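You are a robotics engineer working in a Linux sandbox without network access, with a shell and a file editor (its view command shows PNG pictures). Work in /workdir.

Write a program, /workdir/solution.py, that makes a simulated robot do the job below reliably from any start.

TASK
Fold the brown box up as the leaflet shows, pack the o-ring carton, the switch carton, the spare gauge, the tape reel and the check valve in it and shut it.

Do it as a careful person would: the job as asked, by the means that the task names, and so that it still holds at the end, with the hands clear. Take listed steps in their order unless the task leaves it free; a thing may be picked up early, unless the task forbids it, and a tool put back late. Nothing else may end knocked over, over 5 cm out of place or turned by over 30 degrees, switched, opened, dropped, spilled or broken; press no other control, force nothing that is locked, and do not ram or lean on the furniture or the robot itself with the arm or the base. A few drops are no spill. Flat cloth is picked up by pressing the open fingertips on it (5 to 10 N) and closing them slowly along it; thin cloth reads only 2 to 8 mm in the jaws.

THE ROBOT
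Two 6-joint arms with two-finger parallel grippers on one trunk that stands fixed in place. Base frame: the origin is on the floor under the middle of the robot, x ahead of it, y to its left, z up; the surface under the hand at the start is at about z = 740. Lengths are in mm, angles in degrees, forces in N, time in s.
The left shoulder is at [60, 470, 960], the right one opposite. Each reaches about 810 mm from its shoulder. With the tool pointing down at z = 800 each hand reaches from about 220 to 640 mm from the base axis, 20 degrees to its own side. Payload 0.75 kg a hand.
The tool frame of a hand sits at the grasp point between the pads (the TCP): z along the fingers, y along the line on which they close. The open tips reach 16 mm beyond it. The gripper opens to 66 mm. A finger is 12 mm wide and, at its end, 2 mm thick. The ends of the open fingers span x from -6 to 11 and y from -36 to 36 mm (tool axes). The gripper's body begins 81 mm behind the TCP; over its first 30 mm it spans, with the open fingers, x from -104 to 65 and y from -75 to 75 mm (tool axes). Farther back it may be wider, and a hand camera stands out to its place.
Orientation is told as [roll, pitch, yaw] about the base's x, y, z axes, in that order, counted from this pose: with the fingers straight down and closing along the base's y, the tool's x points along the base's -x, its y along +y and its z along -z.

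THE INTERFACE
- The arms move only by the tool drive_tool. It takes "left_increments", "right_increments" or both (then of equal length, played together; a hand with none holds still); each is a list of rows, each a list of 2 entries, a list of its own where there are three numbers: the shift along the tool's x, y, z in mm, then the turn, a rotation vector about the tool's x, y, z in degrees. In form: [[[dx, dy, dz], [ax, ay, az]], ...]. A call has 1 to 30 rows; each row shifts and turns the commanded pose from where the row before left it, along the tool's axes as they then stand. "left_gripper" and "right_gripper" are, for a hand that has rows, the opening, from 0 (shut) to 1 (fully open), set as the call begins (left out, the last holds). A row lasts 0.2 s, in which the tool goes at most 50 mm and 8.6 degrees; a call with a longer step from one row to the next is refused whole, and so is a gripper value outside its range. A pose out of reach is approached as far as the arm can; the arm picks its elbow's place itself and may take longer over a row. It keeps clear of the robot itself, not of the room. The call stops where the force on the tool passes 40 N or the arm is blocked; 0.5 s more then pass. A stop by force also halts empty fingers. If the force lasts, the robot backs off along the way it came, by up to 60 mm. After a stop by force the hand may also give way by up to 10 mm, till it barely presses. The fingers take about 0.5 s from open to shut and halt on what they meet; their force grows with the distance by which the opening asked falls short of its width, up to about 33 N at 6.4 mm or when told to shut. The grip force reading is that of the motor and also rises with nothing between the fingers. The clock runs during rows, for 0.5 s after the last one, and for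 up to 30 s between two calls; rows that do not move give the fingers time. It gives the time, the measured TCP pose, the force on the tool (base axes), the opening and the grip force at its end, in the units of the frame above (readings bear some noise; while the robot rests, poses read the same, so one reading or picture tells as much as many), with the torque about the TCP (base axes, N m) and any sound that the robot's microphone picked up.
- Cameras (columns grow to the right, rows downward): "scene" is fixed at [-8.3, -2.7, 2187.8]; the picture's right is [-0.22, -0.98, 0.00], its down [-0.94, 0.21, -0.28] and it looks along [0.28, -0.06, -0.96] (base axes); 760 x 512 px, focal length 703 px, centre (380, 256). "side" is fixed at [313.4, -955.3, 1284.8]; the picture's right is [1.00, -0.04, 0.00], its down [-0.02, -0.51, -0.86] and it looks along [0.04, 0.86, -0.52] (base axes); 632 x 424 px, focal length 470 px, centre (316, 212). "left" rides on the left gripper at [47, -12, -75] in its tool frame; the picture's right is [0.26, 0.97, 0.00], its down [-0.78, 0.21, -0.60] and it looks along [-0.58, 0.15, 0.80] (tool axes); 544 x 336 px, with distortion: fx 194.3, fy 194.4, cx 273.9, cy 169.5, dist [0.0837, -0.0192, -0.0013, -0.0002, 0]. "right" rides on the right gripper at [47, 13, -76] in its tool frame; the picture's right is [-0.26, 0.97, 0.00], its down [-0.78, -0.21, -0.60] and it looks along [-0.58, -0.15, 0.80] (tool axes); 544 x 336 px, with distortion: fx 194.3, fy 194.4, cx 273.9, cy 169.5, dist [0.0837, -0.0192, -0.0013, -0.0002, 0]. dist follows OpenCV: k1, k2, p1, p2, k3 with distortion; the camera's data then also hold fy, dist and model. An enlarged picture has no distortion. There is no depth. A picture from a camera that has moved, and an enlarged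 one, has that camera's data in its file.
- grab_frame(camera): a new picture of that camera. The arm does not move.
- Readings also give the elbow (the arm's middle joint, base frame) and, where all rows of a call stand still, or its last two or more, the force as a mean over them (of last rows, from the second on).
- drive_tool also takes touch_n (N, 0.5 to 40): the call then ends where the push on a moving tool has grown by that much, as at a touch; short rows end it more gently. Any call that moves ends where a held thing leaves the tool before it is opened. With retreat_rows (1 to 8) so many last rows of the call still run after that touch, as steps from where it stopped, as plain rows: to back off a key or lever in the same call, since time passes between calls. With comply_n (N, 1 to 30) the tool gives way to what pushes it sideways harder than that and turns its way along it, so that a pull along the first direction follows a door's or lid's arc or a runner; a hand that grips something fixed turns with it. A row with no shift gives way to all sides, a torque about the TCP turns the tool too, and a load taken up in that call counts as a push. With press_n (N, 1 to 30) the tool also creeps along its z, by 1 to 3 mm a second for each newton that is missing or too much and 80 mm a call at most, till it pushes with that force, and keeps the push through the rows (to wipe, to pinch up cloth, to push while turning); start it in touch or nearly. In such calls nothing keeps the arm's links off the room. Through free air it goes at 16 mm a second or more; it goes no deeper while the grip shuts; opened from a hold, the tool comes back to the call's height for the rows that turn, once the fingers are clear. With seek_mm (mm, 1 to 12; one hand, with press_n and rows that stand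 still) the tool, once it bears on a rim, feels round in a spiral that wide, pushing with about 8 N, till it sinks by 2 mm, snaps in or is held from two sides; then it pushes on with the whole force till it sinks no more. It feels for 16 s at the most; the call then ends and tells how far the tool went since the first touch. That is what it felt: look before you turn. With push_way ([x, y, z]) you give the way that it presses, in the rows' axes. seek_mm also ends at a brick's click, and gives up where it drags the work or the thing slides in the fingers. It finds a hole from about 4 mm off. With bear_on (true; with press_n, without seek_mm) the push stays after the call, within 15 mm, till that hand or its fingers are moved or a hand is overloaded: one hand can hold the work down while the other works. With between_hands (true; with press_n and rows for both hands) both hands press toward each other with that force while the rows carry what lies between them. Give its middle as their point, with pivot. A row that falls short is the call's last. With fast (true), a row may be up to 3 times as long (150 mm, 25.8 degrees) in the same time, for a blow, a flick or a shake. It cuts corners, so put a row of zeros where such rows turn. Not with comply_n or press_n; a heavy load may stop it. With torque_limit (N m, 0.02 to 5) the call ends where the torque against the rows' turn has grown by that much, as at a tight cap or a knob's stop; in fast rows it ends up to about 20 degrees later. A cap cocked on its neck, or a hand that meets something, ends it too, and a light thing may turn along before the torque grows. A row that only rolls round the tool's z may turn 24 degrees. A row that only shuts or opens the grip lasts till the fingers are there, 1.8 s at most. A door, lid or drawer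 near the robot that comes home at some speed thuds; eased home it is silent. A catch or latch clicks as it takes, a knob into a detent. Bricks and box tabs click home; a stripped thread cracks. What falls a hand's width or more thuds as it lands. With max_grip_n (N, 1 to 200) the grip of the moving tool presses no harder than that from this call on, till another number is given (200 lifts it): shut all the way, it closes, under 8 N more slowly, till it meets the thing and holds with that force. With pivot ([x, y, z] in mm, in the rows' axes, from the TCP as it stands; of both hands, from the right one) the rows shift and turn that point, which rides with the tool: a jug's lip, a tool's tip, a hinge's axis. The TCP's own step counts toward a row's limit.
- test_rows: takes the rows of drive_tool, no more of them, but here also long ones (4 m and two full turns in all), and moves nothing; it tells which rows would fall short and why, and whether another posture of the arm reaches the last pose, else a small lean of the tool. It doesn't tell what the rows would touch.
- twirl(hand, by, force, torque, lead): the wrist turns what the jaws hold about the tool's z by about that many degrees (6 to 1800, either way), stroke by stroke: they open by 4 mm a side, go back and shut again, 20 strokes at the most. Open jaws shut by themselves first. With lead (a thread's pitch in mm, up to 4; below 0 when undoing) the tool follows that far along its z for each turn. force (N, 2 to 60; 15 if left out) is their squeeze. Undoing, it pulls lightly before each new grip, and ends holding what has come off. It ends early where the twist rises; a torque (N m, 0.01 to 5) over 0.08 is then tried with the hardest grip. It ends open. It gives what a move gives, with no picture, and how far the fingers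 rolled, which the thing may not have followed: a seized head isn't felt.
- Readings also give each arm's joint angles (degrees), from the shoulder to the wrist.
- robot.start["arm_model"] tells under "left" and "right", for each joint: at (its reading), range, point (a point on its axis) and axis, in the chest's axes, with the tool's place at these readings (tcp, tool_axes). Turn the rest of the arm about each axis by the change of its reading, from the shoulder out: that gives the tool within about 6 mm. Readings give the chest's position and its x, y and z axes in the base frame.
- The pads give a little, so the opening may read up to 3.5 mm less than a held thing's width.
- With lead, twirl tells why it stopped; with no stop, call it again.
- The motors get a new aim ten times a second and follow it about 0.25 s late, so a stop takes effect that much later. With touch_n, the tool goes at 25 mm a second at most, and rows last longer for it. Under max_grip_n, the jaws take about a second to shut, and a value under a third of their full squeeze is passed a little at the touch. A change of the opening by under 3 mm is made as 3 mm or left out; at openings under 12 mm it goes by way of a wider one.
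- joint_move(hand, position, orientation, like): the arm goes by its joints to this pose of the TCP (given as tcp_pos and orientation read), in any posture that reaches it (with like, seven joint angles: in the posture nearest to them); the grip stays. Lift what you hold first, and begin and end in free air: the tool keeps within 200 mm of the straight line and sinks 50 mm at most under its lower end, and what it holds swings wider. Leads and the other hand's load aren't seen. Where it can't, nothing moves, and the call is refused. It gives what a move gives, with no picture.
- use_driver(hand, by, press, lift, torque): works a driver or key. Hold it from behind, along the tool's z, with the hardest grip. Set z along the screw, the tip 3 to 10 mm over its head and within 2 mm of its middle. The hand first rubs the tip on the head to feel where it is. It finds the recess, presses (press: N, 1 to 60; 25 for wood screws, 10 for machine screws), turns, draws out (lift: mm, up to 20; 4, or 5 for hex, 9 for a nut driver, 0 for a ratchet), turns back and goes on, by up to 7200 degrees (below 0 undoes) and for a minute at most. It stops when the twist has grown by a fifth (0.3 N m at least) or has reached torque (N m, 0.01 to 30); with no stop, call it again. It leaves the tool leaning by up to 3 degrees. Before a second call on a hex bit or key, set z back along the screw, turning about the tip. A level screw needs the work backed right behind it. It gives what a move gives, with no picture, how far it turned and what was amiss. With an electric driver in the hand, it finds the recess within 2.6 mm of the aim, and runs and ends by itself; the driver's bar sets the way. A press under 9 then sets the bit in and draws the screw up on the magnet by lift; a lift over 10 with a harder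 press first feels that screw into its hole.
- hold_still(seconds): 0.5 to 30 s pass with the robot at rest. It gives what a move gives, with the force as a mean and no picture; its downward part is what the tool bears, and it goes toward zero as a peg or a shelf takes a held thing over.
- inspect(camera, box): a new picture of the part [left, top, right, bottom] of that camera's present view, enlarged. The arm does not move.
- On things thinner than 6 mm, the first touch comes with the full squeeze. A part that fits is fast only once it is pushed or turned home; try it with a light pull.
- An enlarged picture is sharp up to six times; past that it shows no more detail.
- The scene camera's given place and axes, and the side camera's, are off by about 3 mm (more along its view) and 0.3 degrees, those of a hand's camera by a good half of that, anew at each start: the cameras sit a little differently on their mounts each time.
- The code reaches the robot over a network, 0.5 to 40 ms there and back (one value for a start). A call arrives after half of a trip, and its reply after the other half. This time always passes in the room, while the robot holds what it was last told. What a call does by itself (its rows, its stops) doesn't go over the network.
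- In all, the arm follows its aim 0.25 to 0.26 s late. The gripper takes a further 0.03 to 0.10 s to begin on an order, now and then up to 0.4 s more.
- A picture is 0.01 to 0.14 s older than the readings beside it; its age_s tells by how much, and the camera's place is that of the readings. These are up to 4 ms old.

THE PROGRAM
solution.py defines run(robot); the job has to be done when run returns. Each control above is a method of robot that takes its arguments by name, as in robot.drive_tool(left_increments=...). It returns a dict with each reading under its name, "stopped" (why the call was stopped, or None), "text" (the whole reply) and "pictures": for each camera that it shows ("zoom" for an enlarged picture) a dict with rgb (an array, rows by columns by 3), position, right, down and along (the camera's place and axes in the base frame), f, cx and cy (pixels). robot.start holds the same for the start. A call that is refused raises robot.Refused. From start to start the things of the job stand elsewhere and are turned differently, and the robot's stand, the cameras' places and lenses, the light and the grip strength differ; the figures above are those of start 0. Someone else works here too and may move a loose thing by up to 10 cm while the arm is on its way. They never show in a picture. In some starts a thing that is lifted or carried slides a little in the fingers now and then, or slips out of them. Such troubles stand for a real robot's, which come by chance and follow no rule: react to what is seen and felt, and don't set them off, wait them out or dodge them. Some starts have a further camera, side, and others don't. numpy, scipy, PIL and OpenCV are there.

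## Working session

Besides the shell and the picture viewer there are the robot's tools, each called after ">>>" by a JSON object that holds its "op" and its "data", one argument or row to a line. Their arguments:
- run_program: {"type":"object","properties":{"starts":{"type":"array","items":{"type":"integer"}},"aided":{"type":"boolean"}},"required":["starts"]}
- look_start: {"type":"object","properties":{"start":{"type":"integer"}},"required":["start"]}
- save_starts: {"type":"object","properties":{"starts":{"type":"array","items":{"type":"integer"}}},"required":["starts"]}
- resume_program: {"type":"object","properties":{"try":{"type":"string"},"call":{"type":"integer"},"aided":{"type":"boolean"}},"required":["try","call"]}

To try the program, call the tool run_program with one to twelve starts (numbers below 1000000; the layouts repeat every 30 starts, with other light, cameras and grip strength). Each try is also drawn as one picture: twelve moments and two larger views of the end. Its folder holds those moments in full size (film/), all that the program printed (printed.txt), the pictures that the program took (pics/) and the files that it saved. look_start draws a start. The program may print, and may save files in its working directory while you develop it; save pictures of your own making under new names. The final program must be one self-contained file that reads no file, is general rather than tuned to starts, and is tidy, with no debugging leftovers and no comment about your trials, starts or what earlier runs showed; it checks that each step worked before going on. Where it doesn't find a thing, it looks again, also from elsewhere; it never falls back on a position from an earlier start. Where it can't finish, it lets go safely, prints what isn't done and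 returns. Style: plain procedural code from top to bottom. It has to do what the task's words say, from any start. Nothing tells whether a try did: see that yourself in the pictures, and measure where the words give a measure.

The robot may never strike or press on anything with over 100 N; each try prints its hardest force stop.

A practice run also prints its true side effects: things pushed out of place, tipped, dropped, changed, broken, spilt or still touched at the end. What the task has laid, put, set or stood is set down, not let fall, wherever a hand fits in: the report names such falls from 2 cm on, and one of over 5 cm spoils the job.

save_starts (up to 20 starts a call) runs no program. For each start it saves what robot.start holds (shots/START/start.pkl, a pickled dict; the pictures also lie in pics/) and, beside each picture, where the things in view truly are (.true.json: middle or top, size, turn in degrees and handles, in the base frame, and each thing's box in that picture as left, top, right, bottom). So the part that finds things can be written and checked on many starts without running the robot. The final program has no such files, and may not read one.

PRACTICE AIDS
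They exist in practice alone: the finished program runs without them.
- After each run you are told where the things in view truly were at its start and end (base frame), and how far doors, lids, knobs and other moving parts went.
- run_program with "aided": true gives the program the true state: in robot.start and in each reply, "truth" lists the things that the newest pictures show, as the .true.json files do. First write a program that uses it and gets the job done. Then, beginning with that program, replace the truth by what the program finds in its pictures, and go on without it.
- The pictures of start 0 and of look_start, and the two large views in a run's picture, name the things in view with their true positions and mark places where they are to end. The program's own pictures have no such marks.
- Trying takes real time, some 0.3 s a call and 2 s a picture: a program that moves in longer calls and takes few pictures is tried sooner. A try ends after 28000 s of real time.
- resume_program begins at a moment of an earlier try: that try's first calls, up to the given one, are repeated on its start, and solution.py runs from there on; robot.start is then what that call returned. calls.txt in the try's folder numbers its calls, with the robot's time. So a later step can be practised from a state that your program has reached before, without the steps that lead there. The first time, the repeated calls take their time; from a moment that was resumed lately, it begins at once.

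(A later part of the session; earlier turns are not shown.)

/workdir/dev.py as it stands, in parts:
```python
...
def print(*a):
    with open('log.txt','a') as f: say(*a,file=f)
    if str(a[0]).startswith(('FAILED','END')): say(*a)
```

>>> {"op": "run_program", "data": {
  "starts": [0,2,5,6,7,8,10,12,14,15,16,17],
  "aided": true
}}

```text
start 0: the program ran to its end; ended at 636 s after 294 calls; force stops 2, the hardest at 44 N; side effects: none; picture: runs/064_start0/film.png
truly, at the start (base frame, mm): brown box middle [333.0, 23.0, 741.0], turned -176.0 degrees; o-ring carton middle [360.0, 293.0, 750.0], turned -36.0 degrees; brown box inside top [334.0, 21.0, 743.0], turned -176.0 degrees; switch carton middle [650.0, -234.0, 750.0], turned 8.0 degrees; spare gauge middle [391.0, -499.0, 751.0], turned -63.0 degrees; tape reel middle [291.0, 381.0, 748.0], turned -154.0 degrees; check valve middle [244.0, -366.0, 750.0], turned -82.0 degrees; brown box lid middle [349.0, -198.0, 741.0], turned to 0.0 degrees (shut 90.0, open 0.0); brown box back wall middle [342.0, -90.0, 741.0], turned to -0.0 degrees (shut 90.0, open 0.0); brown box right lid wing middle [232.0, -210.0, 741.0], turned to 0.0 degrees (shut 90.0, open 0.0); brown box right back ear middle [214.0, -98.0, 741.0], turned to 0.0 degrees (shut 90.0, open 0.0); brown box right side middle [206.0, 14.0, 741.0], turned to 0.0 degrees (shut 90.0, open 0.0); brown box front wall middle [325.0, 136.0, 741.0], turned to -0.0 degrees (shut 90.0, open 0.0); brown box right front ear middle [198.0, 126.0, 741.0], turned to -0.0 degrees (shut 90.0, open 0.0); brown box wall top middle [323.0, 166.0, 741.0], turned to -0.0 degrees (shut 90.0, open 0.0); brown box lid flap middle [357.0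, -301.0, 741.0], turned to 0.0 degrees (shut 90.0, open 0.0)
truly, at the end (base frame, mm): brown box middle [365.0, 33.0, 742.0], turned -178.0 degrees; o-ring carton middle [418.0, 421.0, 750.0], turned -8.0 degrees; brown box inside top [366.0, 31.0, 743.0], turned -178.0 degrees; switch carton middle [650.0, -234.0, 750.0], turned 8.0 degrees; spare gauge middle [391.0, -499.0, 751.0], turned -63.0 degrees; tape reel middle [291.0, 381.0, 748.0], turned -154.0 degrees; check valve middle [511.0, -440.0, 750.0], turned -176.0 degrees; brown box lid flap middle [378.0, -292.0, 742.0], turned to 0.6 degrees (shut 90.0, open 0.0)
truly, parts that move: brown box lid turns from 90 (shut) to 0 (open) degrees: 0 at the start, -0.1 to 0.2 on the way, 0 at the end; brown box back wall turns from 90 (shut) to 0 (open) degrees: -0 at the start, -0.3 to 1.7 on the way, -0 at the end; brown box right lid wing turns from 90 (shut) to 0 (open) degrees: 0 at the start, 0 to 45.9 on the way, 17.8 at the end; brown box right back ear turns from 90 (shut) to 0 (open) degrees: 0 at the start, 0 to 0.9 on the way, 0.8 at the end; brown box right side turns from 90 (shut) to 0 (open) degrees: 0 at the start, 0 to 0.3 on the way, 0.1 at the end; brown box front wall turns from 90 (shut) to 0 (open) degrees: -0 at the start, -0.2 to 0.8 on the way, 0 at the end; brown box right front ear turns from 90 (shut) to 0 (open) degrees: -0 at the start, -0 to 0.8 on the way, 0.8 at the end; brown box wall top turns from 90 (shut) to 0 (open) degrees: -0 at the start, -0 to 0.4 on the way, 0.3 at the end

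start 2: the program ran to its end; ended at 649 s after 315 calls; force stops 1, the hardest at 40 N; side effects: none; picture: runs/064_start2/film.png
truly, at the start (base frame, mm): brown box middle [423.0, 66.0, 741.0], turned 145.0 degrees; o-ring carton middle [528.0, 314.0, 750.0], turned 22.0 degrees; brown box inside top [422.0, 65.0, 743.0], turned 145.0 degrees; switch carton middle [309.0, -334.0, 750.0], turned -34.0 degrees; spare gauge middle [353.0, -452.0, 751.0], turned -48.0 degrees; tape reel middle [339.0, 315.0, 748.0], turned -119.0 degrees; check valve middle [398.0, -341.0, 750.0], turned 8.0 degrees; brown box right side middle [318.0, 139.0, 741.0], turned to 0.0 degrees (shut 90.0, open 0.0); brown box front wall middle [488.0, 159.0, 741.0], turned to -0.0 degrees (shut 90.0, open 0.0); brown box right front ear middle [383.0, 232.0, 741.0], turned to -0.0 degrees (shut 90.0, open 0.0); brown box left lid wing middle [391.0, -186.0, 741.0], turned to 0.0 degrees (shut 90.0, open 0.0); brown box wall top middle [505.0, 183.0, 741.0], turned to -0.0 degrees (shut 90.0, open 0.0); brown box inner wall middle [522.0, 207.0, 741.0], turned to -0.0 degrees (shut 90.0, open 0.0); brown box lid middle [297.0, -115.0, 741.0], turned to 0.0 degrees (shut 90.0, open 0.0); brown box lid flap middle [237.0, -200.0, 741.0], turned to 0.0 degrees (shut 90.0, open 0.0); brown box back wall middle [358.0, -27.0, 741.0], turned to -0.0 degrees (shut 90.0, open 0.0)
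truly, at the end (base frame, mm): brown box middle [405.0, 110.0, 741.0], turned -180.0 degrees; o-ring carton middle [465.0, 419.0, 750.0], turned -8.0 degrees; brown box inside top [405.0, 109.0, 743.0], turned -180.0 degrees; switch carton middle [455.0, -482.0, 750.0], turned -2.0 degrees; spare gauge middle [353.0, -452.0, 751.0], turned -48.0 degrees; tape reel middle [347.0, 418.0, 748.0], turned -130.0 degrees; check valve middle [549.0, -401.0, 750.0], turned 7.0 degrees; brown box inner wall middle [404.0, 283.0, 742.0], turned to 0.0 degrees (shut 90.0, open 0.0); brown box wall top middle [404.0, 254.0, 742.0], turned to 0.2 degrees (shut 90.0, open 0.0); brown box right front ear middle [280.0, 223.0, 755.0], turned to 0.1 degrees (shut 90.0, open 0.0)
truly, parts that move: brown box right side turns from 90 (shut) to 0 (open) degrees: 0 at the start, 0 to 66.7 on the way, 30.2 at the end; brown box front wall turns from 90 (shut) to 0 (open) degrees: -0 at the start, -0 to 0.4 on the way, 0.1 at the end; brown box right front ear turns from 90 (shut) to 0 (open) degrees: -0 at the start, -0 to 0.2 on the way, 0.1 at the end; brown box left lid wing turns from 90 (shut) to 0 (open) degrees: 0 at the start, 0 to 10.3 on the way, 0.3 at the end; brown box wall top turns from 90 (shut) to 0 (open) degrees: -0 at the start, -0 to 0.3 on the way, 0.2 at the end; brown box inner wall turns from 90 (shut) to 0 (open) degrees: -0 at the start, -0 to -0 on the way, 0 at the end; brown box lid turns from 90 (shut) to 0 (open) degrees: 0 at the start, -0.1 to 0.1 on the way, 0 at the end; brown box lid flap turns from 90 (shut) to 0 (open) degrees: 0 at the start, 0 to 0.3 on the way, 0.3 at the end

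start 5: the program ran to its end; ended at 681 s after 316 calls; force stops 2, the hardest at 43 N; side effects: none; picture: runs/064_start5/film.png
truly, at the start (base frame, mm): brown box middle [423.0, -63.0, 741.0], turned -19.0 degrees; o-ring carton middle [353.0, 339.0, 750.0], turned 172.0 degrees; brown box inside top [424.0, -62.0, 743.0], turned -19.0 degrees; switch carton middle [357.0, -520.0, 750.0], turned 43.0 degrees; spare gauge middle [403.0, -343.0, 751.0], turned 48.0 degrees; tape reel middle [445.0, 494.0, 748.0], turned -100.0 degrees; check valve middle [541.0, -499.0, 750.0], turned 151.0 degrees; brown box left side middle [302.0, -21.0, 741.0], turned to 0.0 degrees (shut 90.0, open 0.0); brown box left back ear middle [339.0, 85.0, 741.0], turned to 0.0 degrees (shut 90.0, open 0.0); brown box wall top middle [376.0, -198.0, 741.0], turned to -0.0 degrees (shut 90.0, open 0.0); brown box inner wall middle [366.0, -226.0, 741.0], turned to -0.0 degrees (shut 90.0, open 0.0); brown box front wall middle [386.0, -170.0, 741.0], turned to -0.0 degrees (shut 90.0, open 0.0); brown box left front ear middle [265.0, -127.0, 741.0], turned to -0.0 degrees (shut 90.0, open 0.0); brown box back wall middle [460.0, 44.0, 741.0], turned to -0.0 degrees (shut 90.0, open 0.0); brown box right front ear middle [507.0, -211.0, 741.0], turned to -0.0 degrees (shut 90.0, open 0.0); brown box left lid wing middle [386.0, 188.0, 741.0], turned to 0.0 degrees (shut 90.0, open 0.0)
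truly, at the end (base frame, mm): brown box middle [384.0, -29.0, 742.0], turned -1.0 degrees; o-ring carton middle [519.0, 416.0, 750.0], turned 174.0 degrees; brown box inside top [384.0, -27.0, 743.0], turned -1.0 degrees; switch carton middle [357.0, -520.0, 750.0], turned 43.0 degrees; spare gauge middle [429.0, -428.0, 751.0], turned 93.0 degrees; tape reel middle [445.0, 494.0, 748.0], turned -100.0 degrees; check valve middle [541.0, -499.0, 750.0], turned 151.0 degrees; brown box lid flap middle [389.0, 293.0, 751.0], turned to 25.7 degrees (shut 90.0, open 0.0)
truly, parts that move: brown box left side turns from 90 (shut) to 0 (open) degrees: 0 at the start, 0 to 0.3 on the way, 0.3 at the end; brown box left back ear turns from 90 (shut) to 0 (open) degrees: 0 at the start, 0 to 0.4 on the way, 0.3 at the end; brown box wall top turns from 90 (shut) to 0 (open) degrees: -0 at the start, -0 to 0.3 on the way, 0.3 at the end; brown box inner wall turns from 90 (shut) to 0 (open) degrees: -0 at the start, -0.1 to -0 on the way, -0 at the end; brown box front wall turns from 90 (shut) to 0 (open) degrees: -0 at the start, -0.1 to 1 on the way, 0 at the end; brown box left front ear turns from 90 (shut) to 0 (open) degrees: -0 at the start, -0 to 1.3 on the way, 1 at the end; brown box back wall turns from 90 (shut) to 0 (open) degrees: -0 at the start, -1.2 to 0.1 on the way, -0 at the end; brown box right front ear turns from 90 (shut) to 0 (open) degrees: -0 at the start, -0 to 0.7 on the way, 0.7 at the end

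start 6: the program ran to its end; ended at 621 s after 286 calls; force stops 0; side effects: none; picture: runs/064_start6/film.png
truly, at the start (base frame, mm): brown box middle [478.0, 175.0, 741.0], turned 162.0 degrees; o-ring carton middle [478.0, 546.0, 750.0], turned 173.0 degrees; brown box inside top [478.0, 173.0, 743.0], turned 162.0 degrees; switch carton middle [387.0, -246.0, 750.0], turned 1.0 degrees; spare gauge middle [619.0, -233.0, 751.0], turned 85.0 degrees; tape reel middle [406.0, 445.0, 748.0], turned 146.0 degrees; check valve middle [468.0, -281.0, 750.0], turned -45.0 degrees; brown box lid middle [412.0, -36.0, 741.0], turned to 0.0 degrees (shut 90.0, open 0.0); brown box lid flap middle [380.0, -135.0, 741.0], turned to 0.0 degrees (shut 90.0, open 0.0); brown box right lid wing middle [298.0, -4.0, 741.0], turned to 0.0 degrees (shut 90.0, open 0.0); brown box back wall middle [444.0, 67.0, 741.0], turned to -0.0 degrees (shut 90.0, open 0.0); brown box right side middle [356.0, 214.0, 741.0], turned to 0.0 degrees (shut 90.0, open 0.0); brown box left lid wing middle [523.0, -75.0, 741.0], turned to 0.0 degrees (shut 90.0, open 0.0); brown box right back ear middle [322.0, 106.0, 741.0], turned to 0.0 degrees (shut 90.0, open 0.0); brown box right front ear middle [390.0, 321.0, 741.0], turned to -0.0 degrees (shut 90.0, open 0.0); brown box left back ear middle [566.0, 29.0, 741.0], turned to 0.0 degrees (shut 90.0, open 0.0)
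truly, at the end (base frame, mm): brown box middle [403.0, 96.0, 742.0], turned -171.0 degrees; o-ring carton middle [478.0, 546.0, 750.0], turned 173.0 degrees; brown box inside top [403.0, 94.0, 743.0], turned -171.0 degrees; switch carton middle [522.0, -495.0, 750.0], turned -3.0 degrees; spare gauge middle [558.0, -396.0, 751.0], turned 99.0 degrees; tape reel middle [406.0, 445.0, 748.0], turned 146.0 degrees; check valve middle [431.0, -438.0, 750.0], turned 5.0 degrees; brown box inner wall middle [375.0, 266.0, 742.0], turned to 0.0 degrees (shut 90.0, open 0.0); brown box wall top middle [380.0, 237.0, 742.0], turned to 0.2 degrees (shut 90.0, open 0.0)
truly, parts that move: brown box lid turns from 90 (shut) to 0 (open) degrees: 0 at the start, 0 to 0.2 on the way, 0.1 at the end; brown box lid flap turns from 90 (shut) to 0 (open) degrees: 0 at the start, 0 to 0.4 on the way, 0.4 at the end; brown box right lid wing turns from 90 (shut) to 0 (open) degrees: 0 at the start, 0 to 44.3 on the way, 16.7 at the end; brown box back wall turns from 90 (shut) to 0 (open) degrees: -0 at the start, -0.3 to 0.1 on the way, -0 at the end; brown box right side turns from 90 (shut) to 0 (open) degrees: 0 at the start, 0 to 44 on the way, 17.5 at the end; brown box left lid wing turns from 90 (shut) to 0 (open) degrees: 0 at the start, 0 to 63.8 on the way, 29.5 at the end; brown box right back ear turns from 90 (shut) to 0 (open) degrees: 0 at the start, 0 to 0 on the way, 0 at the end; brown box right front ear turns from 90 (shut) to 0 (open) degrees: -0 at the start, -0 to 0.2 on the way, 0.2 at the end

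start 7: the program ran to its end; ended at 491 s after 222 calls; force stops 1, the hardest at 41 N; side effects: none; picture: runs/064_start7/film.png
truly, at the start (base frame, mm): brown box middle [440.0, -68.0, 741.0], turned -3.0 degrees; o-ring carton middle [449.0, 460.0, 750.0], turned -163.0 degrees; brown box inside top [440.0, -66.0, 743.0], turned -3.0 degrees; switch carton middle [427.0, -452.0, 750.0], turned -115.0 degrees; spare gauge middle [295.0, -337.0, 751.0], turned 46.0 degrees; tape reel middle [330.0, 330.0, 748.0], turned 68.0 degrees; check valve middle [662.0, -264.0, 750.0], turned 117.0 degrees; brown box inner wall middle [432.0, -240.0, 741.0], turned to -0.0 degrees (shut 90.0, open 0.0); brown box wall top middle [433.0, -211.0, 741.0], turned to -0.0 degrees (shut 90.0, open 0.0); brown box front wall middle [435.0, -181.0, 741.0], turned to -0.0 degrees (shut 90.0, open 0.0); brown box left front ear middle [307.0, -174.0, 741.0], turned to -0.0 degrees (shut 90.0, open 0.0); brown box left back ear middle [318.0, 51.0, 741.0], turned to 0.0 degrees (shut 90.0, open 0.0); brown box left lid wing middle [334.0, 163.0, 741.0], turned to 0.0 degrees (shut 90.0, open 0.0); brown box right front ear middle [563.0, -187.0, 741.0], turned to -0.0 degrees (shut 90.0, open 0.0); brown box left side middle [312.0, -61.0, 741.0], turned to 0.0 degrees (shut 90.0, open 0.0); brown box back wall middle [446.0, 45.0, 741.0], turned to -0.0 degrees (shut 90.0, open 0.0)
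truly, at the end (base frame, mm): brown box middle [410.0, -25.0, 742.0], turned 3.0 degrees; o-ring carton middle [449.0, 460.0, 750.0], turned -163.0 degrees; brown box inside top [410.0, -23.0, 743.0], turned 3.0 degrees; switch carton middle [427.0, -452.0, 750.0], turned -115.0 degrees; spare gauge middle [532.0, -416.0, 751.0], turned 94.0 degrees; tape reel middle [423.0, 565.0, 748.0], turned 81.0 degrees; check valve middle [662.0, -264.0, 750.0], turned 117.0 degrees; brown box lid flap middle [393.0, 299.0, 747.0], turned to 13.3 degrees (shut 90.0, open 0.0)
truly, parts that move: brown box inner wall turns from 90 (shut) to 0 (open) degrees: -0 at the start, -0 to 0.1 on the way, 0 at the end; brown box wall top turns from 90 (shut) to 0 (open) degrees: -0 at the start, -0 to 0.4 on the way, 0.4 at the end; brown box front wall turns from 90 (shut) to 0 (open) degrees: -0 at the start, -0 to 0.3 on the way, 0 at the end; brown box left front ear turns from 90 (shut) to 0 (open) degrees: -0 at the start, -0 to 0.2 on the way, 0.1 at the end; brown box left back ear turns from 90 (shut) to 0 (open) degrees: 0 at the start, 0 to 0 on the way, 0 at the end; brown box left lid wing turns from 90 (shut) to 0 (open) degrees: 0 at the start, 0 to 52.6 on the way, 22.3 at the end; brown box right front ear turns from 90 (shut) to 0 (open) degrees: -0 at the start, -0 to 0.1 on the way, 0.1 at the end; brown box left side turns from 90 (shut) to 0 (open) degrees: 0 at the start, 0 to 43.3 on the way, 15.8 at the end

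start 8: the program ran to its end; ended at 622 s after 290 calls; force stops 1, the hardest at 40 N; side effects: none; picture: runs/064_start8/film.png
truly, at the start (base frame, mm): brown box middle [410.0, 28.0, 741.0], turned -167.0 degrees; o-ring carton middle [480.0, 500.0, 750.0], turned -36.0 degrees; brown box inside top [411.0, 27.0, 743.0], turned -167.0 degrees; switch carton middle [404.0, -388.0, 750.0], turned -22.0 degrees; spare gauge middle [311.0, -356.0, 751.0], turned -140.0 degrees; tape reel middle [558.0, 318.0, 748.0], turned -5.0 degrees; check valve middle [713.0, -228.0, 750.0], turned 176.0 degrees; brown box right lid wing middle [347.0, -217.0, 741.0], turned to 0.0 degrees (shut 90.0, open 0.0); brown box lid middle [460.0, -187.0, 741.0], turned to 0.0 degrees (shut 90.0, open 0.0); brown box front wall middle [385.0, 139.0, 741.0], turned to -0.0 degrees (shut 90.0, open 0.0); brown box right back ear middle [311.0, -110.0, 741.0], turned to 0.0 degrees (shut 90.0, open 0.0); brown box wall top middle [378.0, 168.0, 741.0], turned to -0.0 degrees (shut 90.0, open 0.0); brown box right front ear middle [260.0, 109.0, 741.0], turned to -0.0 degrees (shut 90.0, open 0.0); brown box inner wall middle [371.0, 196.0, 741.0], turned to -0.0 degrees (shut 90.0, open 0.0); brown box back wall middle [436.0, -82.0, 741.0], turned to -0.0 degrees (shut 90.0, open 0.0); brown box lid flap middle [484.0, -288.0, 741.0], turned to 0.0 degrees (shut 90.0, open 0.0)
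truly, at the end (base frame, mm): brown box middle [411.0, 107.0, 742.0], turned -176.0 degrees; o-ring carton middle [480.0, 500.0, 750.0], turned -36.0 degrees; brown box inside top [411.0, 105.0, 743.0], turned -176.0 degrees; switch carton middle [433.0, -440.0, 750.0], turned 5.0 degrees; spare gauge middle [532.0, -502.0, 751.0], turned 84.0 degrees; tape reel middle [553.0, 420.0, 748.0], turned -11.0 degrees; check valve middle [713.0, -228.0, 750.0], turned 176.0 degrees; brown box inner wall middle [399.0, 279.0, 742.0], turned to -0.0 degrees (shut 90.0, open 0.0); brown box wall top middle [401.0, 250.0, 742.0], turned to 0.2 degrees (shut 90.0, open 0.0); brown box right front ear middle [280.0, 211.0, 755.0], turned to 0.0 degrees (shut 90.0, open 0.0)
truly, parts that move: brown box right lid wing turns from 90 (shut) to 0 (open) degrees: 0 at the start, 0 to 49 on the way, 19.9 at the end; brown box lid turns from 90 (shut) to 0 (open) degrees: 0 at the start, 0 to 0.2 on the way, 0 at the end; brown box front wall turns from 90 (shut) to 0 (open) degrees: -0 at the start, -0 to 0.3 on the way, 0.1 at the end; brown box right back ear turns from 90 (shut) to 0 (open) degrees: 0 at the start, 0 to 0.1 on the way, 0 at the end; brown box wall top turns from 90 (shut) to 0 (open) degrees: -0 at the start, -0 to 0.3 on the way, 0.2 at the end; brown box right front ear turns from 90 (shut) to 0 (open) degrees: -0 at the start, -0 to -0 on the way, 0 at the end; brown box inner wall turns from 90 (shut) to 0 (open) degrees: -0 at the start, -0 to -0 on the way, -0 at the end; brown box back wall turns from 90 (shut) to 0 (open) degrees: -0 at the start, -0.2 to 0.2 on the way, -0 at the end

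start 10: the program ran to its end; ended at 557 s after 249 calls; force stops 0; side effects: none; picture: runs/064_start10/film.png
truly, at the start (base frame, mm): brown box middle [409.0, 97.0, 741.0], turned 158.0 degrees; o-ring carton middle [422.0, 409.0, 750.0], turned 166.0 degrees; brown box inside top [408.0, 96.0, 743.0], turned 158.0 degrees; switch carton middle [339.0, -378.0, 750.0], turned 143.0 degrees; spare gauge middle [522.0, -504.0, 751.0], turned 81.0 degrees; tape reel middle [548.0, 375.0, 748.0], turned 102.0 degrees; check valve middle [592.0, -276.0, 750.0], turned 27.0 degrees; brown box right side middle [290.0, 146.0, 741.0], turned to 0.0 degrees (shut 90.0, open 0.0); brown box right front ear middle [333.0, 250.0, 741.0], turned to -0.0 degrees (shut 90.0, open 0.0); brown box lid middle [325.0, -108.0, 741.0], turned to -0.0 degrees (shut 90.0, open 0.0); brown box lid flap middle [285.0, -203.0, 741.0], turned to 0.0 degrees (shut 90.0, open 0.0); brown box right back ear middle [247.0, 41.0, 741.0], turned to 0.0 degrees (shut 90.0, open 0.0); brown box front wall middle [452.0, 202.0, 741.0], turned to -0.0 degrees (shut 90.0, open 0.0); brown box left lid wing middle [432.0, -155.0, 741.0], turned to 0.0 degrees (shut 90.0, open 0.0); brown box back wall middle [366.0, -8.0, 741.0], turned to -0.0 degrees (shut 90.0, open 0.0); brown box wall top middle [463.0, 230.0, 741.0], turned to -0.0 degrees (shut 90.0, open 0.0)
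truly, at the end (base frame, mm): brown box middle [384.0, 36.0, 742.0], turned -179.0 degrees; o-ring carton middle [422.0, 409.0, 750.0], turned 166.0 degrees; brown box inside top [384.0, 35.0, 743.0], turned -179.0 degrees; switch carton middle [401.0, -437.0, 750.0], turned 6.0 degrees; spare gauge middle [522.0, -504.0, 751.0], turned 81.0 degrees; tape reel middle [548.0, 375.0, 748.0], turned 102.0 degrees; check valve middle [592.0, -276.0, 750.0], turned 27.0 degrees; brown box lid flap middle [390.0, -287.0, 748.0], turned to 18.2 degrees (shut 90.0, open 0.0)
truly, parts that move: brown box right side turns from 90 (shut) to 0 (open) degrees: 0 at the start, 0 to 44.8 on the way, 17.4 at the end; brown box right front ear turns from 90 (shut) to 0 (open) degrees: -0 at the start, -0 to 0.1 on the way, 0 at the end; brown box lid turns from 90 (shut) to 0 (open) degrees: -0 at the start, -0.1 to 0.1 on the way, -0 at the end; brown box lid flap turns from 90 (shut) to 0 (open) degrees: 0 at the start, 0 to 46.3 on the way, 18.2 at the end; brown box right back ear turns from 90 (shut) to 0 (open) degrees: 0 at the start, 0 to 0.1 on the way, 0 at the end; brown box front wall turns from 90 (shut) to 0 (open) degrees: -0 at the start, -0 to 0.5 on the way, 0 at the end; brown box left lid wing turns from 90 (shut) to 0 (open) degrees: 0 at the start, 0 to 0.5 on the way, 0.4 at the end; brown box back wall turns from 90 (shut) to 0 (open) degrees: -0 at the start, -0.1 to 0.1 on the way, 0 at the end

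start 12: the program ran to its end; ended at 648 s after 292 calls; force stops 1, the hardest at 40 N; side effects: none; picture: runs/064_start12/film.png
truly, at the start (base frame, mm): brown box middle [495.0, 30.0, 741.0], turned 170.0 degrees; o-ring carton middle [350.0, 401.0, 750.0], turned 172.0 degrees; brown box inside top [495.0, 29.0, 743.0], turned 170.0 degrees; switch carton middle [598.0, -351.0, 750.0], turned -37.0 degrees; spare gauge middle [474.0, -434.0, 751.0], turned -38.0 degrees; tape reel middle [613.0, 315.0, 748.0], turned 31.0 degrees; check valve middle [344.0, -350.0, 750.0], turned -15.0 degrees; brown box right front ear middle [389.0, 164.0, 741.0], turned to -0.0 degrees (shut 90.0, open 0.0); brown box right side middle [369.0, 53.0, 741.0], turned to 0.0 degrees (shut 90.0, open 0.0); brown box front wall middle [515.0, 142.0, 741.0], turned to -0.0 degrees (shut 90.0, open 0.0); brown box wall top middle [520.0, 171.0, 741.0], turned to -0.0 degrees (shut 90.0, open 0.0); brown box right lid wing middle [340.0, -170.0, 741.0], turned to 0.0 degrees (shut 90.0, open 0.0); brown box inner wall middle [525.0, 200.0, 741.0], turned to -0.0 degrees (shut 90.0, open 0.0); brown box lid middle [456.0, -187.0, 741.0], turned to 0.0 degrees (shut 90.0, open 0.0); brown box lid flap middle [438.0, -289.0, 741.0], turned to 0.0 degrees (shut 90.0, open 0.0); brown box right back ear middle [349.0, -58.0, 741.0], turned to 0.0 degrees (shut 90.0, open 0.0)
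truly, at the end (base frame, mm): brown box middle [379.0, 34.0, 742.0], turned -180.0 degrees; o-ring carton middle [350.0, 401.0, 750.0], turned 172.0 degrees; brown box inside top [379.0, 33.0, 743.0], turned -180.0 degrees; switch carton middle [598.0, -351.0, 750.0], turned -37.0 degrees; spare gauge middle [474.0, -434.0, 751.0], turned -38.0 degrees; tape reel middle [490.0, 420.0, 748.0], turned 24.0 degrees; check valve middle [369.0, -440.0, 750.0], turned -174.0 degrees; brown box lid flap middle [381.0, -291.0, 742.0], turned to 1.4 degrees (shut 90.0, open 0.0)
truly, parts that move: brown box right front ear turns from 90 (shut) to 0 (open) degrees: -0 at the start, -0 to 0.1 on the way, -0 at the end; brown box right side turns from 90 (shut) to 0 (open) degrees: 0 at the start, 0 to 55.1 on the way, 22.8 at the end; brown box front wall turns from 90 (shut) to 0 (open) degrees: -0 at the start, -0.1 to 0.3 on the way, 0 at the end; brown box wall top turns from 90 (shut) to 0 (open) degrees: -0 at the start, -0 to 0.4 on the way, 0.4 at the end; brown box right lid wing turns from 90 (shut) to 0 (open) degrees: 0 at the start, 0 to 13.5 on the way, 13.5 at the end; brown box inner wall turns from 90 (shut) to 0 (open) degrees: -0 at the start, -0 to -0 on the way, -0 at the end; brown box lid turns from 90 (shut) to 0 (open) degrees: 0 at the start, 0 to 0.2 on the way, 0 at the end; brown box lid flap turns from 90 (shut) to 0 (open) degrees: 0 at the start, 0 to 2.1 on the way, 1.4 at the end

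start 14: the program ran to its end; ended at 610 s after 273 calls; force stops 1, the hardest at 44 N; side effects: none; picture: runs/064_start14/film.png
truly, at the start (base frame, mm): brown box middle [425.0, 56.0, 741.0], turned -167.0 degrees; o-ring carton middle [334.0, 381.0, 750.0], turned 83.0 degrees; brown box inside top [426.0, 54.0, 743.0], turned -167.0 degrees; switch carton middle [413.0, -352.0, 750.0], turned 163.0 degrees; spare gauge middle [401.0, -489.0, 751.0], turned 113.0 degrees; tape reel middle [522.0, 297.0, 748.0], turned -85.0 degrees; check valve middle [643.0, -396.0, 750.0], turned 115.0 degrees; brown box right lid wing middle [363.0, -190.0, 741.0], turned to 0.0 degrees (shut 90.0, open 0.0); brown box lid middle [476.0, -159.0, 741.0], turned to 0.0 degrees (shut 90.0, open 0.0); brown box right back ear middle [327.0, -83.0, 741.0], turned to 0.0 degrees (shut 90.0, open 0.0); brown box lid flap middle [500.0, -260.0, 741.0], turned to 0.0 degrees (shut 90.0, open 0.0); brown box right side middle [301.0, 26.0, 741.0], turned to 0.0 degrees (shut 90.0, open 0.0); brown box right front ear middle [275.0, 136.0, 741.0], turned to -0.0 degrees (shut 90.0, open 0.0); brown box front wall middle [399.0, 166.0, 741.0], turned to -0.0 degrees (shut 90.0, open 0.0); brown box wall top middle [392.0, 195.0, 741.0], turned to -0.0 degrees (shut 90.0, open 0.0); brown box back wall middle [452.0, -54.0, 741.0], turned to -0.0 degrees (shut 90.0, open 0.0)
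truly, at the end (base frame, mm): brown box middle [391.0, 24.0, 742.0], turned 179.0 degrees; o-ring carton middle [334.0, 381.0, 750.0], turned 83.0 degrees; brown box inside top [391.0, 22.0, 743.0], turned 179.0 degrees; switch carton middle [487.0, -441.0, 750.0], turned 4.0 degrees; spare gauge middle [401.0, -489.0, 751.0], turned 113.0 degrees; tape reel middle [459.0, 420.0, 748.0], turned -93.0 degrees; check valve middle [643.0, -396.0, 750.0], turned 115.0 degrees; brown box lid flap middle [384.0, -299.0, 750.0], turned to 21.7 degrees (shut 90.0, open 0.0)
truly, parts that move: brown box right lid wing turns from 90 (shut) to 0 (open) degrees: 0 at the start, 0 to 51.4 on the way, 21.6 at the end; brown box lid turns from 90 (shut) to 0 (open) degrees: 0 at the start, -1.3 to 0.2 on the way, 0 at the end; brown box right back ear turns from 90 (shut) to 0 (open) degrees: 0 at the start, 0 to 0.1 on the way, 0 at the end; brown box lid flap turns from 90 (shut) to 0 (open) degrees: 0 at the start, 0 to 52.1 on the way, 21.7 at the end; brown box right side turns from 90 (shut) to 0 (open) degrees: 0 at the start, 0 to 61.9 on the way, 26.8 at the end; brown box right front ear turns from 90 (shut) to 0 (open) degrees: -0 at the start, -0 to -0 on the way, 0 at the end; brown box front wall turns from 90 (shut) to 0 (open) degrees: -0 at the start, -0 to 0.4 on the way, 0 at the end; brown box wall top turns from 90 (shut) to 0 (open) degrees: -0 at the start, -0 to 0.2 on the way, 0.2 at the end

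start 15: the program ran to its end; ended at 639 s after 305 calls; force stops 2, the hardest at 45 N; side effects: none; picture: runs/064_start15/film.png
truly, at the start (base frame, mm): brown box middle [436.0, 50.0, 741.0], turned -164.0 degrees; o-ring carton middle [418.0, 339.0, 750.0], turned -26.0 degrees; brown box inside top [437.0, 48.0, 743.0], turned -164.0 degrees; switch carton middle [499.0, -368.0, 750.0], turned -102.0 degrees; spare gauge middle [678.0, -350.0, 751.0], turned 139.0 degrees; tape reel middle [594.0, 458.0, 748.0], turned 134.0 degrees; check valve middle [396.0, -369.0, 750.0], turned -95.0 degrees; brown box right front ear middle [282.0, 122.0, 741.0], turned to -0.0 degrees (shut 90.0, open 0.0); brown box front wall middle [405.0, 159.0, 741.0], turned to -0.0 degrees (shut 90.0, open 0.0); brown box right side middle [313.0, 14.0, 741.0], turned to 0.0 degrees (shut 90.0, open 0.0); brown box wall top middle [396.0, 187.0, 741.0], turned to -0.0 degrees (shut 90.0, open 0.0); brown box inner wall middle [388.0, 216.0, 741.0], turned to -0.0 degrees (shut 90.0, open 0.0); brown box right back ear middle [345.0, -94.0, 741.0], turned to 0.0 degrees (shut 90.0, open 0.0); brown box right lid wing middle [387.0, -199.0, 741.0], turned to 0.0 degrees (shut 90.0, open 0.0); brown box left front ear middle [528.0, 194.0, 741.0], turned to -0.0 degrees (shut 90.0, open 0.0); brown box back wall middle [468.0, -59.0, 741.0], turned to -0.0 degrees (shut 90.0, open 0.0)
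truly, at the end (base frame, mm): brown box middle [398.0, 100.0, 742.0], turned -176.0 degrees; o-ring carton middle [431.0, 419.0, 750.0], turned -8.0 degrees; brown box inside top [398.0, 98.0, 743.0], turned -176.0 degrees; switch carton middle [482.0, -443.0, 750.0], turned 3.0 degrees; spare gauge middle [678.0, -350.0, 751.0], turned 139.0 degrees; tape reel middle [594.0, 458.0, 748.0], turned 134.0 degrees; check valve middle [395.0, -503.0, 750.0], turned -6.0 degrees; brown box inner wall middle [385.0, 272.0, 742.0], turned to -0.0 degrees (shut 90.0, open 0.0); brown box wall top middle [387.0, 242.0, 742.0], turned to 0.4 degrees (shut 90.0, open 0.0)
truly, parts that move: brown box right front ear turns from 90 (shut) to 0 (open) degrees: -0 at the start, -0 to 0.1 on the way, 0 at the end; brown box front wall turns from 90 (shut) to 0 (open) degrees: -0 at the start, -0.1 to 0.3 on the way, 0.2 at the end; brown box right side turns from 90 (shut) to 0 (open) degrees: 0 at the start, 0 to 0.2 on the way, 0.2 at the end; brown box wall top turns from 90 (shut) to 0 (open) degrees: -0 at the start, -0 to 0.6 on the way, 0.4 at the end; brown box inner wall turns from 90 (shut) to 0 (open) degrees: -0 at the start, -0 to -0 on the way, -0 at the end; brown box right back ear turns from 90 (shut) to 0 (open) degrees: 0 at the start, 0 to 0.5 on the way, 0.4 at the end; brown box right lid wing turns from 90 (shut) to 0 (open) degrees: 0 at the start, 0 to 59.2 on the way, 25.8 at the end; brown box left front ear turns from 90 (shut) to 0 (open) degrees: -0 at the start, -0 to 0.3 on the way, 0.3 at the end

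start 16: the program ran to its end; ended at 673 s after 314 calls; force stops 4, the hardest at 42 N; side effects: none; picture: runs/064_start16/film.png
truly, at the start (base frame, mm): brown box middle [432.0, 35.0, 741.0], turned -172.0 degrees; o-ring carton middle [339.0, 341.0, 750.0], turned 13.0 degrees; brown box inside top [432.0, 33.0, 743.0], turned -172.0 degrees; switch carton middle [340.0, -332.0, 750.0], turned 62.0 degrees; spare gauge middle [685.0, -246.0, 751.0], turned -37.0 degrees; tape reel middle [454.0, 391.0, 748.0], turned -179.0 degrees; check valve middle [429.0, -425.0, 750.0], turned 33.0 degrees; brown box right front ear middle [289.0, 128.0, 741.0], turned to -0.0 degrees (shut 90.0, open 0.0); brown box front wall middle [415.0, 147.0, 741.0], turned to -0.0 degrees (shut 90.0, open 0.0); brown box wall top middle [411.0, 177.0, 741.0], turned to -0.0 degrees (shut 90.0, open 0.0); brown box inner wall middle [407.0, 206.0, 741.0], turned to -0.0 degrees (shut 90.0, open 0.0); brown box right side middle [305.0, 17.0, 741.0], turned to 0.0 degrees (shut 90.0, open 0.0); brown box lid flap middle [479.0, -286.0, 741.0], turned to 0.0 degrees (shut 90.0, open 0.0); brown box right lid wing middle [348.0, -204.0, 741.0], turned to 0.0 degrees (shut 90.0, open 0.0); brown box lid middle [464.0, -184.0, 741.0], turned to 0.0 degrees (shut 90.0, open 0.0); brown box left front ear middle [542.0, 165.0, 741.0], turned to -0.0 degrees (shut 90.0, open 0.0)
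truly, at the end (base frame, mm): brown box middle [415.0, 103.0, 742.0], turned -178.0 degrees; o-ring carton middle [436.0, 498.0, 750.0], turned 4.0 degrees; brown box inside top [415.0, 101.0, 743.0], turned -178.0 degrees; switch carton middle [430.0, -540.0, 750.0], turned -11.0 degrees; spare gauge middle [685.0, -246.0, 751.0], turned -37.0 degrees; tape reel middle [454.0, 391.0, 748.0], turned -179.0 degrees; check valve middle [429.0, -425.0, 750.0], turned 33.0 degrees; brown box inner wall middle [408.0, 275.0, 742.0], turned to 0.0 degrees (shut 90.0, open 0.0); brown box wall top middle [409.0, 246.0, 742.0], turned to 0.2 degrees (shut 90.0, open 0.0)
truly, parts that move: brown box right front ear turns from 90 (shut) to 0 (open) degrees: -0 at the start, -0 to -0 on the way, 0 at the end; brown box front wall turns from 90 (shut) to 0 (open) degrees: -0 at the start, -0 to 0.5 on the way, 0.2 at the end; brown box wall top turns from 90 (shut) to 0 (open) degrees: -0 at the start, -0 to 0.3 on the way, 0.2 at the end; brown box inner wall turns from 90 (shut) to 0 (open) degrees: -0 at the start, -0 to 0.1 on the way, 0 at the end; brown box right side turns from 90 (shut) to 0 (open) degrees: 0 at the start, 0 to 68.6 on the way, 30 at the end; brown box lid flap turns from 90 (shut) to 0 (open) degrees: 0 at the start, 0 to 0.4 on the way, 0.4 at the end; brown box right lid wing turns from 90 (shut) to 0 (open) degrees: 0 at the start, 0 to 30.2 on the way, 14.9 at the end; brown box lid turns from 90 (shut) to 0 (open) degrees: 0 at the start, 0 to 0.3 on the way, 0.1 at the end

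start 17: the program ran to its end; ended at 546 s after 255 calls; force stops 1, the hardest at 40 N; side effects: none; picture: runs/064_start17/film.png
truly, at the start (base frame, mm): brown box middle [480.0, 164.0, 741.0], turned 179.0 degrees; o-ring carton middle [484.0, 454.0, 750.0], turned -102.0 degrees; brown box inside top [480.0, 162.0, 743.0], turned 179.0 degrees; switch carton middle [330.0, -224.0, 750.0], turned 94.0 degrees; spare gauge middle [416.0, -424.0, 751.0], turned 128.0 degrees; tape reel middle [566.0, 473.0, 748.0], turned -101.0 degrees; check valve middle [666.0, -177.0, 750.0], turned -5.0 degrees; brown box right lid wing middle [356.0, -57.0, 741.0], turned to 0.0 degrees (shut 90.0, open 0.0); brown box right back ear middle [349.0, 55.0, 741.0], turned to 0.0 degrees (shut 90.0, open 0.0); brown box wall top middle [484.0, 307.0, 741.0], turned to -0.0 degrees (shut 90.0, open 0.0); brown box inner wall middle [484.0, 337.0, 741.0], turned to -0.0 degrees (shut 90.0, open 0.0); brown box right front ear middle [355.0, 280.0, 741.0], turned to -0.0 degrees (shut 90.0, open 0.0); brown box front wall middle [483.0, 277.0, 741.0], turned to -0.0 degrees (shut 90.0, open 0.0); brown box lid middle [474.0, -57.0, 741.0], turned to 0.0 degrees (shut 90.0, open 0.0); brown box right side middle [352.0, 167.0, 741.0], turned to 0.0 degrees (shut 90.0, open 0.0); brown box lid flap middle [471.0, -161.0, 741.0], turned to 0.0 degrees (shut 90.0, open 0.0)
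truly, at the end (base frame, mm): brown box middle [399.0, 27.0, 742.0], turned 177.0 degrees; o-ring carton middle [484.0, 454.0, 750.0], turned -102.0 degrees; brown box inside top [399.0, 25.0, 743.0], turned 177.0 degrees; switch carton middle [518.0, -420.0, 750.0], turned 7.0 degrees; spare gauge middle [416.0, -424.0, 751.0], turned 128.0 degrees; tape reel middle [566.0, 473.0, 748.0], turned -101.0 degrees; check valve middle [666.0, -177.0, 750.0], turned -5.0 degrees; brown box lid flap middle [381.0, -296.0, 748.0], turned to 16.4 degrees (shut 90.0, open 0.0)
truly, parts that move: brown box right lid wing turns from 90 (shut) to 0 (open) degrees: 0 at the start, 0 to 44 on the way, 17.3 at the end; brown box right back ear turns from 90 (shut) to 0 (open) degrees: 0 at the start, 0 to 0.1 on the way, 0 at the end; brown box wall top turns from 90 (shut) to 0 (open) degrees: -0 at the start, -0 to 0.2 on the way, 0.2 at the end; brown box inner wall turns from 90 (shut) to 0 (open) degrees: -0 at the start, -0 to -0 on the way, 0 at the end; brown box right front ear turns from 90 (shut) to 0 (open) degrees: -0 at the start, -0 to 0.1 on the way, 0 at the end; brown box front wall turns from 90 (shut) to 0 (open) degrees: -0 at the start, -0 to 0.4 on the way, 0 at the end; brown box lid turns from 90 (shut) to 0 (open) degrees: 0 at the start, -0.1 to 0.2 on the way, 0 at the end; brown box right side turns from 90 (shut) to 0 (open) degrees: 0 at the start, 0 to 56.7 on the way, 24.2 at the end
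```

```bash
cd /workdir; cat > t18.py <<'E'
import re,glob,sys,collections,numpy as np
rows=[]
for f in sorted(glob.glob('runs/%s_start*/log.txt'%sys.argv[1])):
    for l in open(f):
        if l.startswith('LAB'):
            _,n,k,d=l.split(' ',3); d=eval(d); d['kind']=n.rstrip('+-')+' '+k; d['s']=f.split('start')[1][:2].strip('/'); rows.append(d)
def tab(key,rows=rows):
    st=collections.defaultdict(lambda:[0,0])
    for r in rows: st[key(r)][0]+=r['ok']; st[key(r)][1]+=1
    print('  '.join('%s:%d/%d'%(k,*v) for k,v in sorted(st.items())))
if __name__=='__main__':
    for k in sys.argv[2:]: print(k,end=' '); tab(lambda r:r[k])
    tab(lambda r:'th0>2' if r['th0']>2 else 'fresh'); tab(lambda r:round(r['e']*2)/2); tab(lambda r:'w%d'%round(r['w0']/2))
E
python3 t18.py 064 kind P G rows a slow; grep -h -B12 "'slow': 1" runs/064_start{0,2,5,6}/log.txt | grep -E "^    |LAB" | cut -c1-180 | head -90
```

```text
kind flap far:5/8  side far:5/24  side near:10/21  wing far:6/34  wing near:12/13
P 18:20/49  26:18/51
G 8:8/33  12:16/37  17:14/30
rows 4:14/37  8:12/28  16:12/35
a 7:28/76  13:10/24
slow 0:31/82  1:7/18
fresh:22/80  th0>2:16/20
-1.0:0/1  -0.5:3/4  0.0:25/59  0.5:10/36
w-1:11/23  w-16:0/1  w-2:6/17  w-3:6/18  w-4:6/11  w-5:6/9  w-6:1/1  w-7:1/1  w0:0/8  w1:1/7  w2:0/4
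    shut ph-3.1 th15.9 w52.1 g5.9 a2.0 ov15.8 tip(0.0,2.6) F[ 1  0 20]
    r0 ph0.6 th20.3 w51.7 g10.0 a1.9 ov16.3 tip(-0.4,2.6) F[-7  7 24]
    r5 ph5.4 th25.7 w51.3 g8.8 a1.8 ov16.7 tip(-0.7,2.4) F[-8  8 24]
    r10 ph9.7 th30.4 w51.0 g7.7 a1.8 ov16.9 tip(-1.8,2.5) F[-9  6 24]
    r15 ph14.1 th35.2 w50.6 g6.4 a1.7 ov17.2 tip(-2.6,2.6) F[-10   7  26]
    r20 ph18.3 th39.7 w50.4 g5.4 a1.7 ov17.4 tip(-3.5,2.5) F[-10   5  25]
    r25 ph23.0 th44.9 w49.9 g9.3 a1.5 ov17.8 tip(-3.9,2.7) F[-11   6  27]
    r30 ph27.2 th49.6 w49.5 g7.4 a1.4 ov18.2 tip(-4.7,2.6) F[-12   7  26]
    r35 ph31.9 th54.7 w49.1 g6.9 a1.3 ov18.5 tip(-5.4,2.6) F[-13   7  26]
    r40 ph36.9 th60.1 w48.6 g5.0 a1.1 ov19.0 tip(-5.9,2.7) F[-12   7  27]
    r46 ph43.1 th66.7 w48.0 g7.5 a0.8 ov19.6 tip(-6.7,3.1) F[-12   5  26]
LAB side+ near {'P': 18, 'G': 8, 'rows': 16, 'a': 7, 'slow': 1, 'bias': 0.6, 'th0': 16.0, 'es': [-0.2], 'e': -0.2, 'w0': -7.8, 'ok': 1, 'w': -4.9, 'th': 30.8}
    shut ph-2.5 th0.2 w59.6 g5.5 a15.1 ov1.3 tip(-10.6,3.8) F[-2  2 23]
    end ph42.7 th0.2 w27.1 g0.0 a-6.4 ov-26.9 tip(-10.2,5.5) F[ 1  0 12]
LAB wing- far {'P': 18, 'G': 8, 'rows': 8, 'a': 13, 'slow': 0, 'bias': 0.6, 'th0': 0.2, 'es': [0.4], 'e': 0.4, 'w0': 2.1, 'ok': 0, 'w': -17.4, 'th': 0.2}
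    shut ph-2.6 th0.2 w58.7 g10.3 a14.2 ov1.3 tip(-10.5,3.7) F[-4 -2 24]
    r0 ph0.9 th4.8 w58.5 g10.0 a14.1 ov1.3 tip(-10.8,3.9) F[ 5  4 12]
    r5 ph5.2 th10.3 w58.1 g10.4 a14.0 ov1.2 tip(-11.0,4.0) F[ 6  3 12]
    r10 ph8.7 th0.1 w44.2 g0.0 a0.4 ov-8.2 tip(-11.3,3.9) F[ 1  0 14]
    r15 ph12.7 th0.1 w24.6 g0.1 a-19.0 ov-7.0 tip(-7.3,4.0) F[-1 -2 15]
LAB wing- far {'P': 18, 'G': 12, 'rows': 8, 'a': 13, 'slow': 1, 'bias': 0.6, 'th0': 0.2, 'es': [0.4], 'e': 0.4, 'w0': 1.2, 'ok': 0, 'w': -19.9, 'th': 0.1}
    shut ph-2.7 th0.0 w53.7 g5.4 a0.8 ov1.1 tip(4.7,2.7) F[ 2  0 19]
    r0 ph-0.1 th0.0 w49.3 g7.2 a-3.6 ov-1.4 tip(-0.5,2.9) F[ 7 -4 11]
    r5 ph3.9 th3.6 w48.4 g5.1 a-4.4 ov-1.5 tip(-2.1,3.2) F[ 9 -2 10]
    r10 ph7.9 th0.0 w38.3 g0.1 a-14.0 ov-6.9 tip(-3.3,3.2) F[2 1 9]
LAB side- far {'P': 18, 'G': 8, 'rows': 16, 'a': 7, 'slow': 1, 'bias': 0.6, 'th0': 0.3, 'es': [-0.7], 'e': 0.1, 'w0': -6.2, 'ok': 0, 'w': -14.6, 'th': 0.0}
    shut ph-2.5 th0.2 w62.2 g6.8 a9.3 ov1.4 tip(-6.4,3.9) F[ 1 -4 28]
    end ph40.5 th0.1 w23.7 g0.0 a-20.5 ov-22.1 tip(-6.9,6.2) F[-1  3 15]
LAB side- near {'P': 18, 'G': 8, 'rows': 16, 'a': 7, 'slow': 0, 'bias': 0.6, 'th0': 0.2, 'es': [0.3], 'e': 0.4, 'w0': 2.3, 'ok': 0, 'w': -29.2, 'th': 0.1}
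    shut ph-2.5 th0.1 w63.7 g5.2 a10.8 ov1.4 tip(-6.9,3.8) F[ 1 -4 34]
    r0 ph0.2 th0.1 w51.5 g1.1 a-1.4 ov-1.6 tip(-6.7,3.7) F[ 0 -8 28]
    r5 ph3.8 th0.1 w40.0 g0.0 a-12.7 ov-4.1 tip(-6.7,3.8) F[-1 -6 27]
LAB side- near {'P': 26, 'G': 8, 'rows': 4, 'a': 7, 'slow': 1, 'bias': 0.6, 'th0': 0.1, 'es': [0.3], 'e': 0.3, 'w0': 3.8, 'ok': 0, 'w': -12.9, 'th': 0.2}
    shut ph-3.3 th0.1 w42.1 g9.5 a-2.4 ov1.0 tip(4.7,2.8) F[-1 -1 23]
    r0 ph0.1 th3.5 w41.9 g14.5 a-2.5 ov1.1 tip(2.1,3.0) F[-9 -6 21]
    r5 ph4.5 th7.9 w41.9 g15.0 a-2.4 ov1.4 tip(-0.0,3.2) F[-9 -3 20]
    r10 ph9.1 th12.1 w40.6 g15.7 a-3.6 ov1.5 tip(-1.7,3.6) F[-8 -3 22]
    r15 ph12.8 th15.8 w40.6 g15.3 a-3.6 ov1.7 tip(-3.4,3.8) F[-9 -2 22]
    r20 ph17.1 th20.1 w40.5 g14.9 a-3.7 ov1.9 tip(-5.6,4.1) F[-8 -1 22]
    r25 ph21.5 th24.4 w40.5 g14.9 a-3.6 ov2.2 tip(-5.9,4.5) F[-10  -1  24]
    r30 ph26.2 th29.0 w40.5 g14.5 a-3.7 ov2.5 tip(-6.0,4.5) F[-11  -2  26]
    r35 ph30.6 th33.4 w40.5 g14.8 a-3.7 ov2.8 tip(-6.5,4.7) F[-12  -2  27]
    r40 ph35.6 th38.3 w40.4 g15.0 a-3.9 ov3.1 tip(-6.7,5.0) F[-12  -2  27]
    r46 ph41.8 th44.3 w40.4 g14.5 a-4.1 ov3.5 tip(-7.0,5.0) F[-11  -3  25]
LAB wing+ near {'P': 18, 'G': 17, 'rows': 4, 'a': 7, 'slow': 1, 'bias': 0.6, 'th0': 0.1, 'es': [-0.6], 'e': 0.0, 'w0': -9.4, 'ok': 1, 'w': -4.1, 'th': 16.8}
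    shut ph-2.9 th0.2 w54.5 g9.7 a1.6 ov1.4 tip(1.6,3.8) F[ 0 -1 22]
    r0 ph0.6 th3.2 w43.7 g11.3 a-9.1 ov1.0 tip(3.2,4.3) F[ 1  0 10]
    r5 ph3.7 th0.0 w25.6 g0.0 a-27.2 ov-3.1 tip(4.4,3.7) F[ 2  0 12]
LAB side- far {'P': 18, 'G': 17, 'rows': 16, 'a': 7, 'slow': 1, 'bias': 0.6, 'th0': 0.2, 'es': [-0.0], 'e': -0.0, 'w0': -5.4, 'ok': 0, 'w': -27.3, 'th': 0.0}
```

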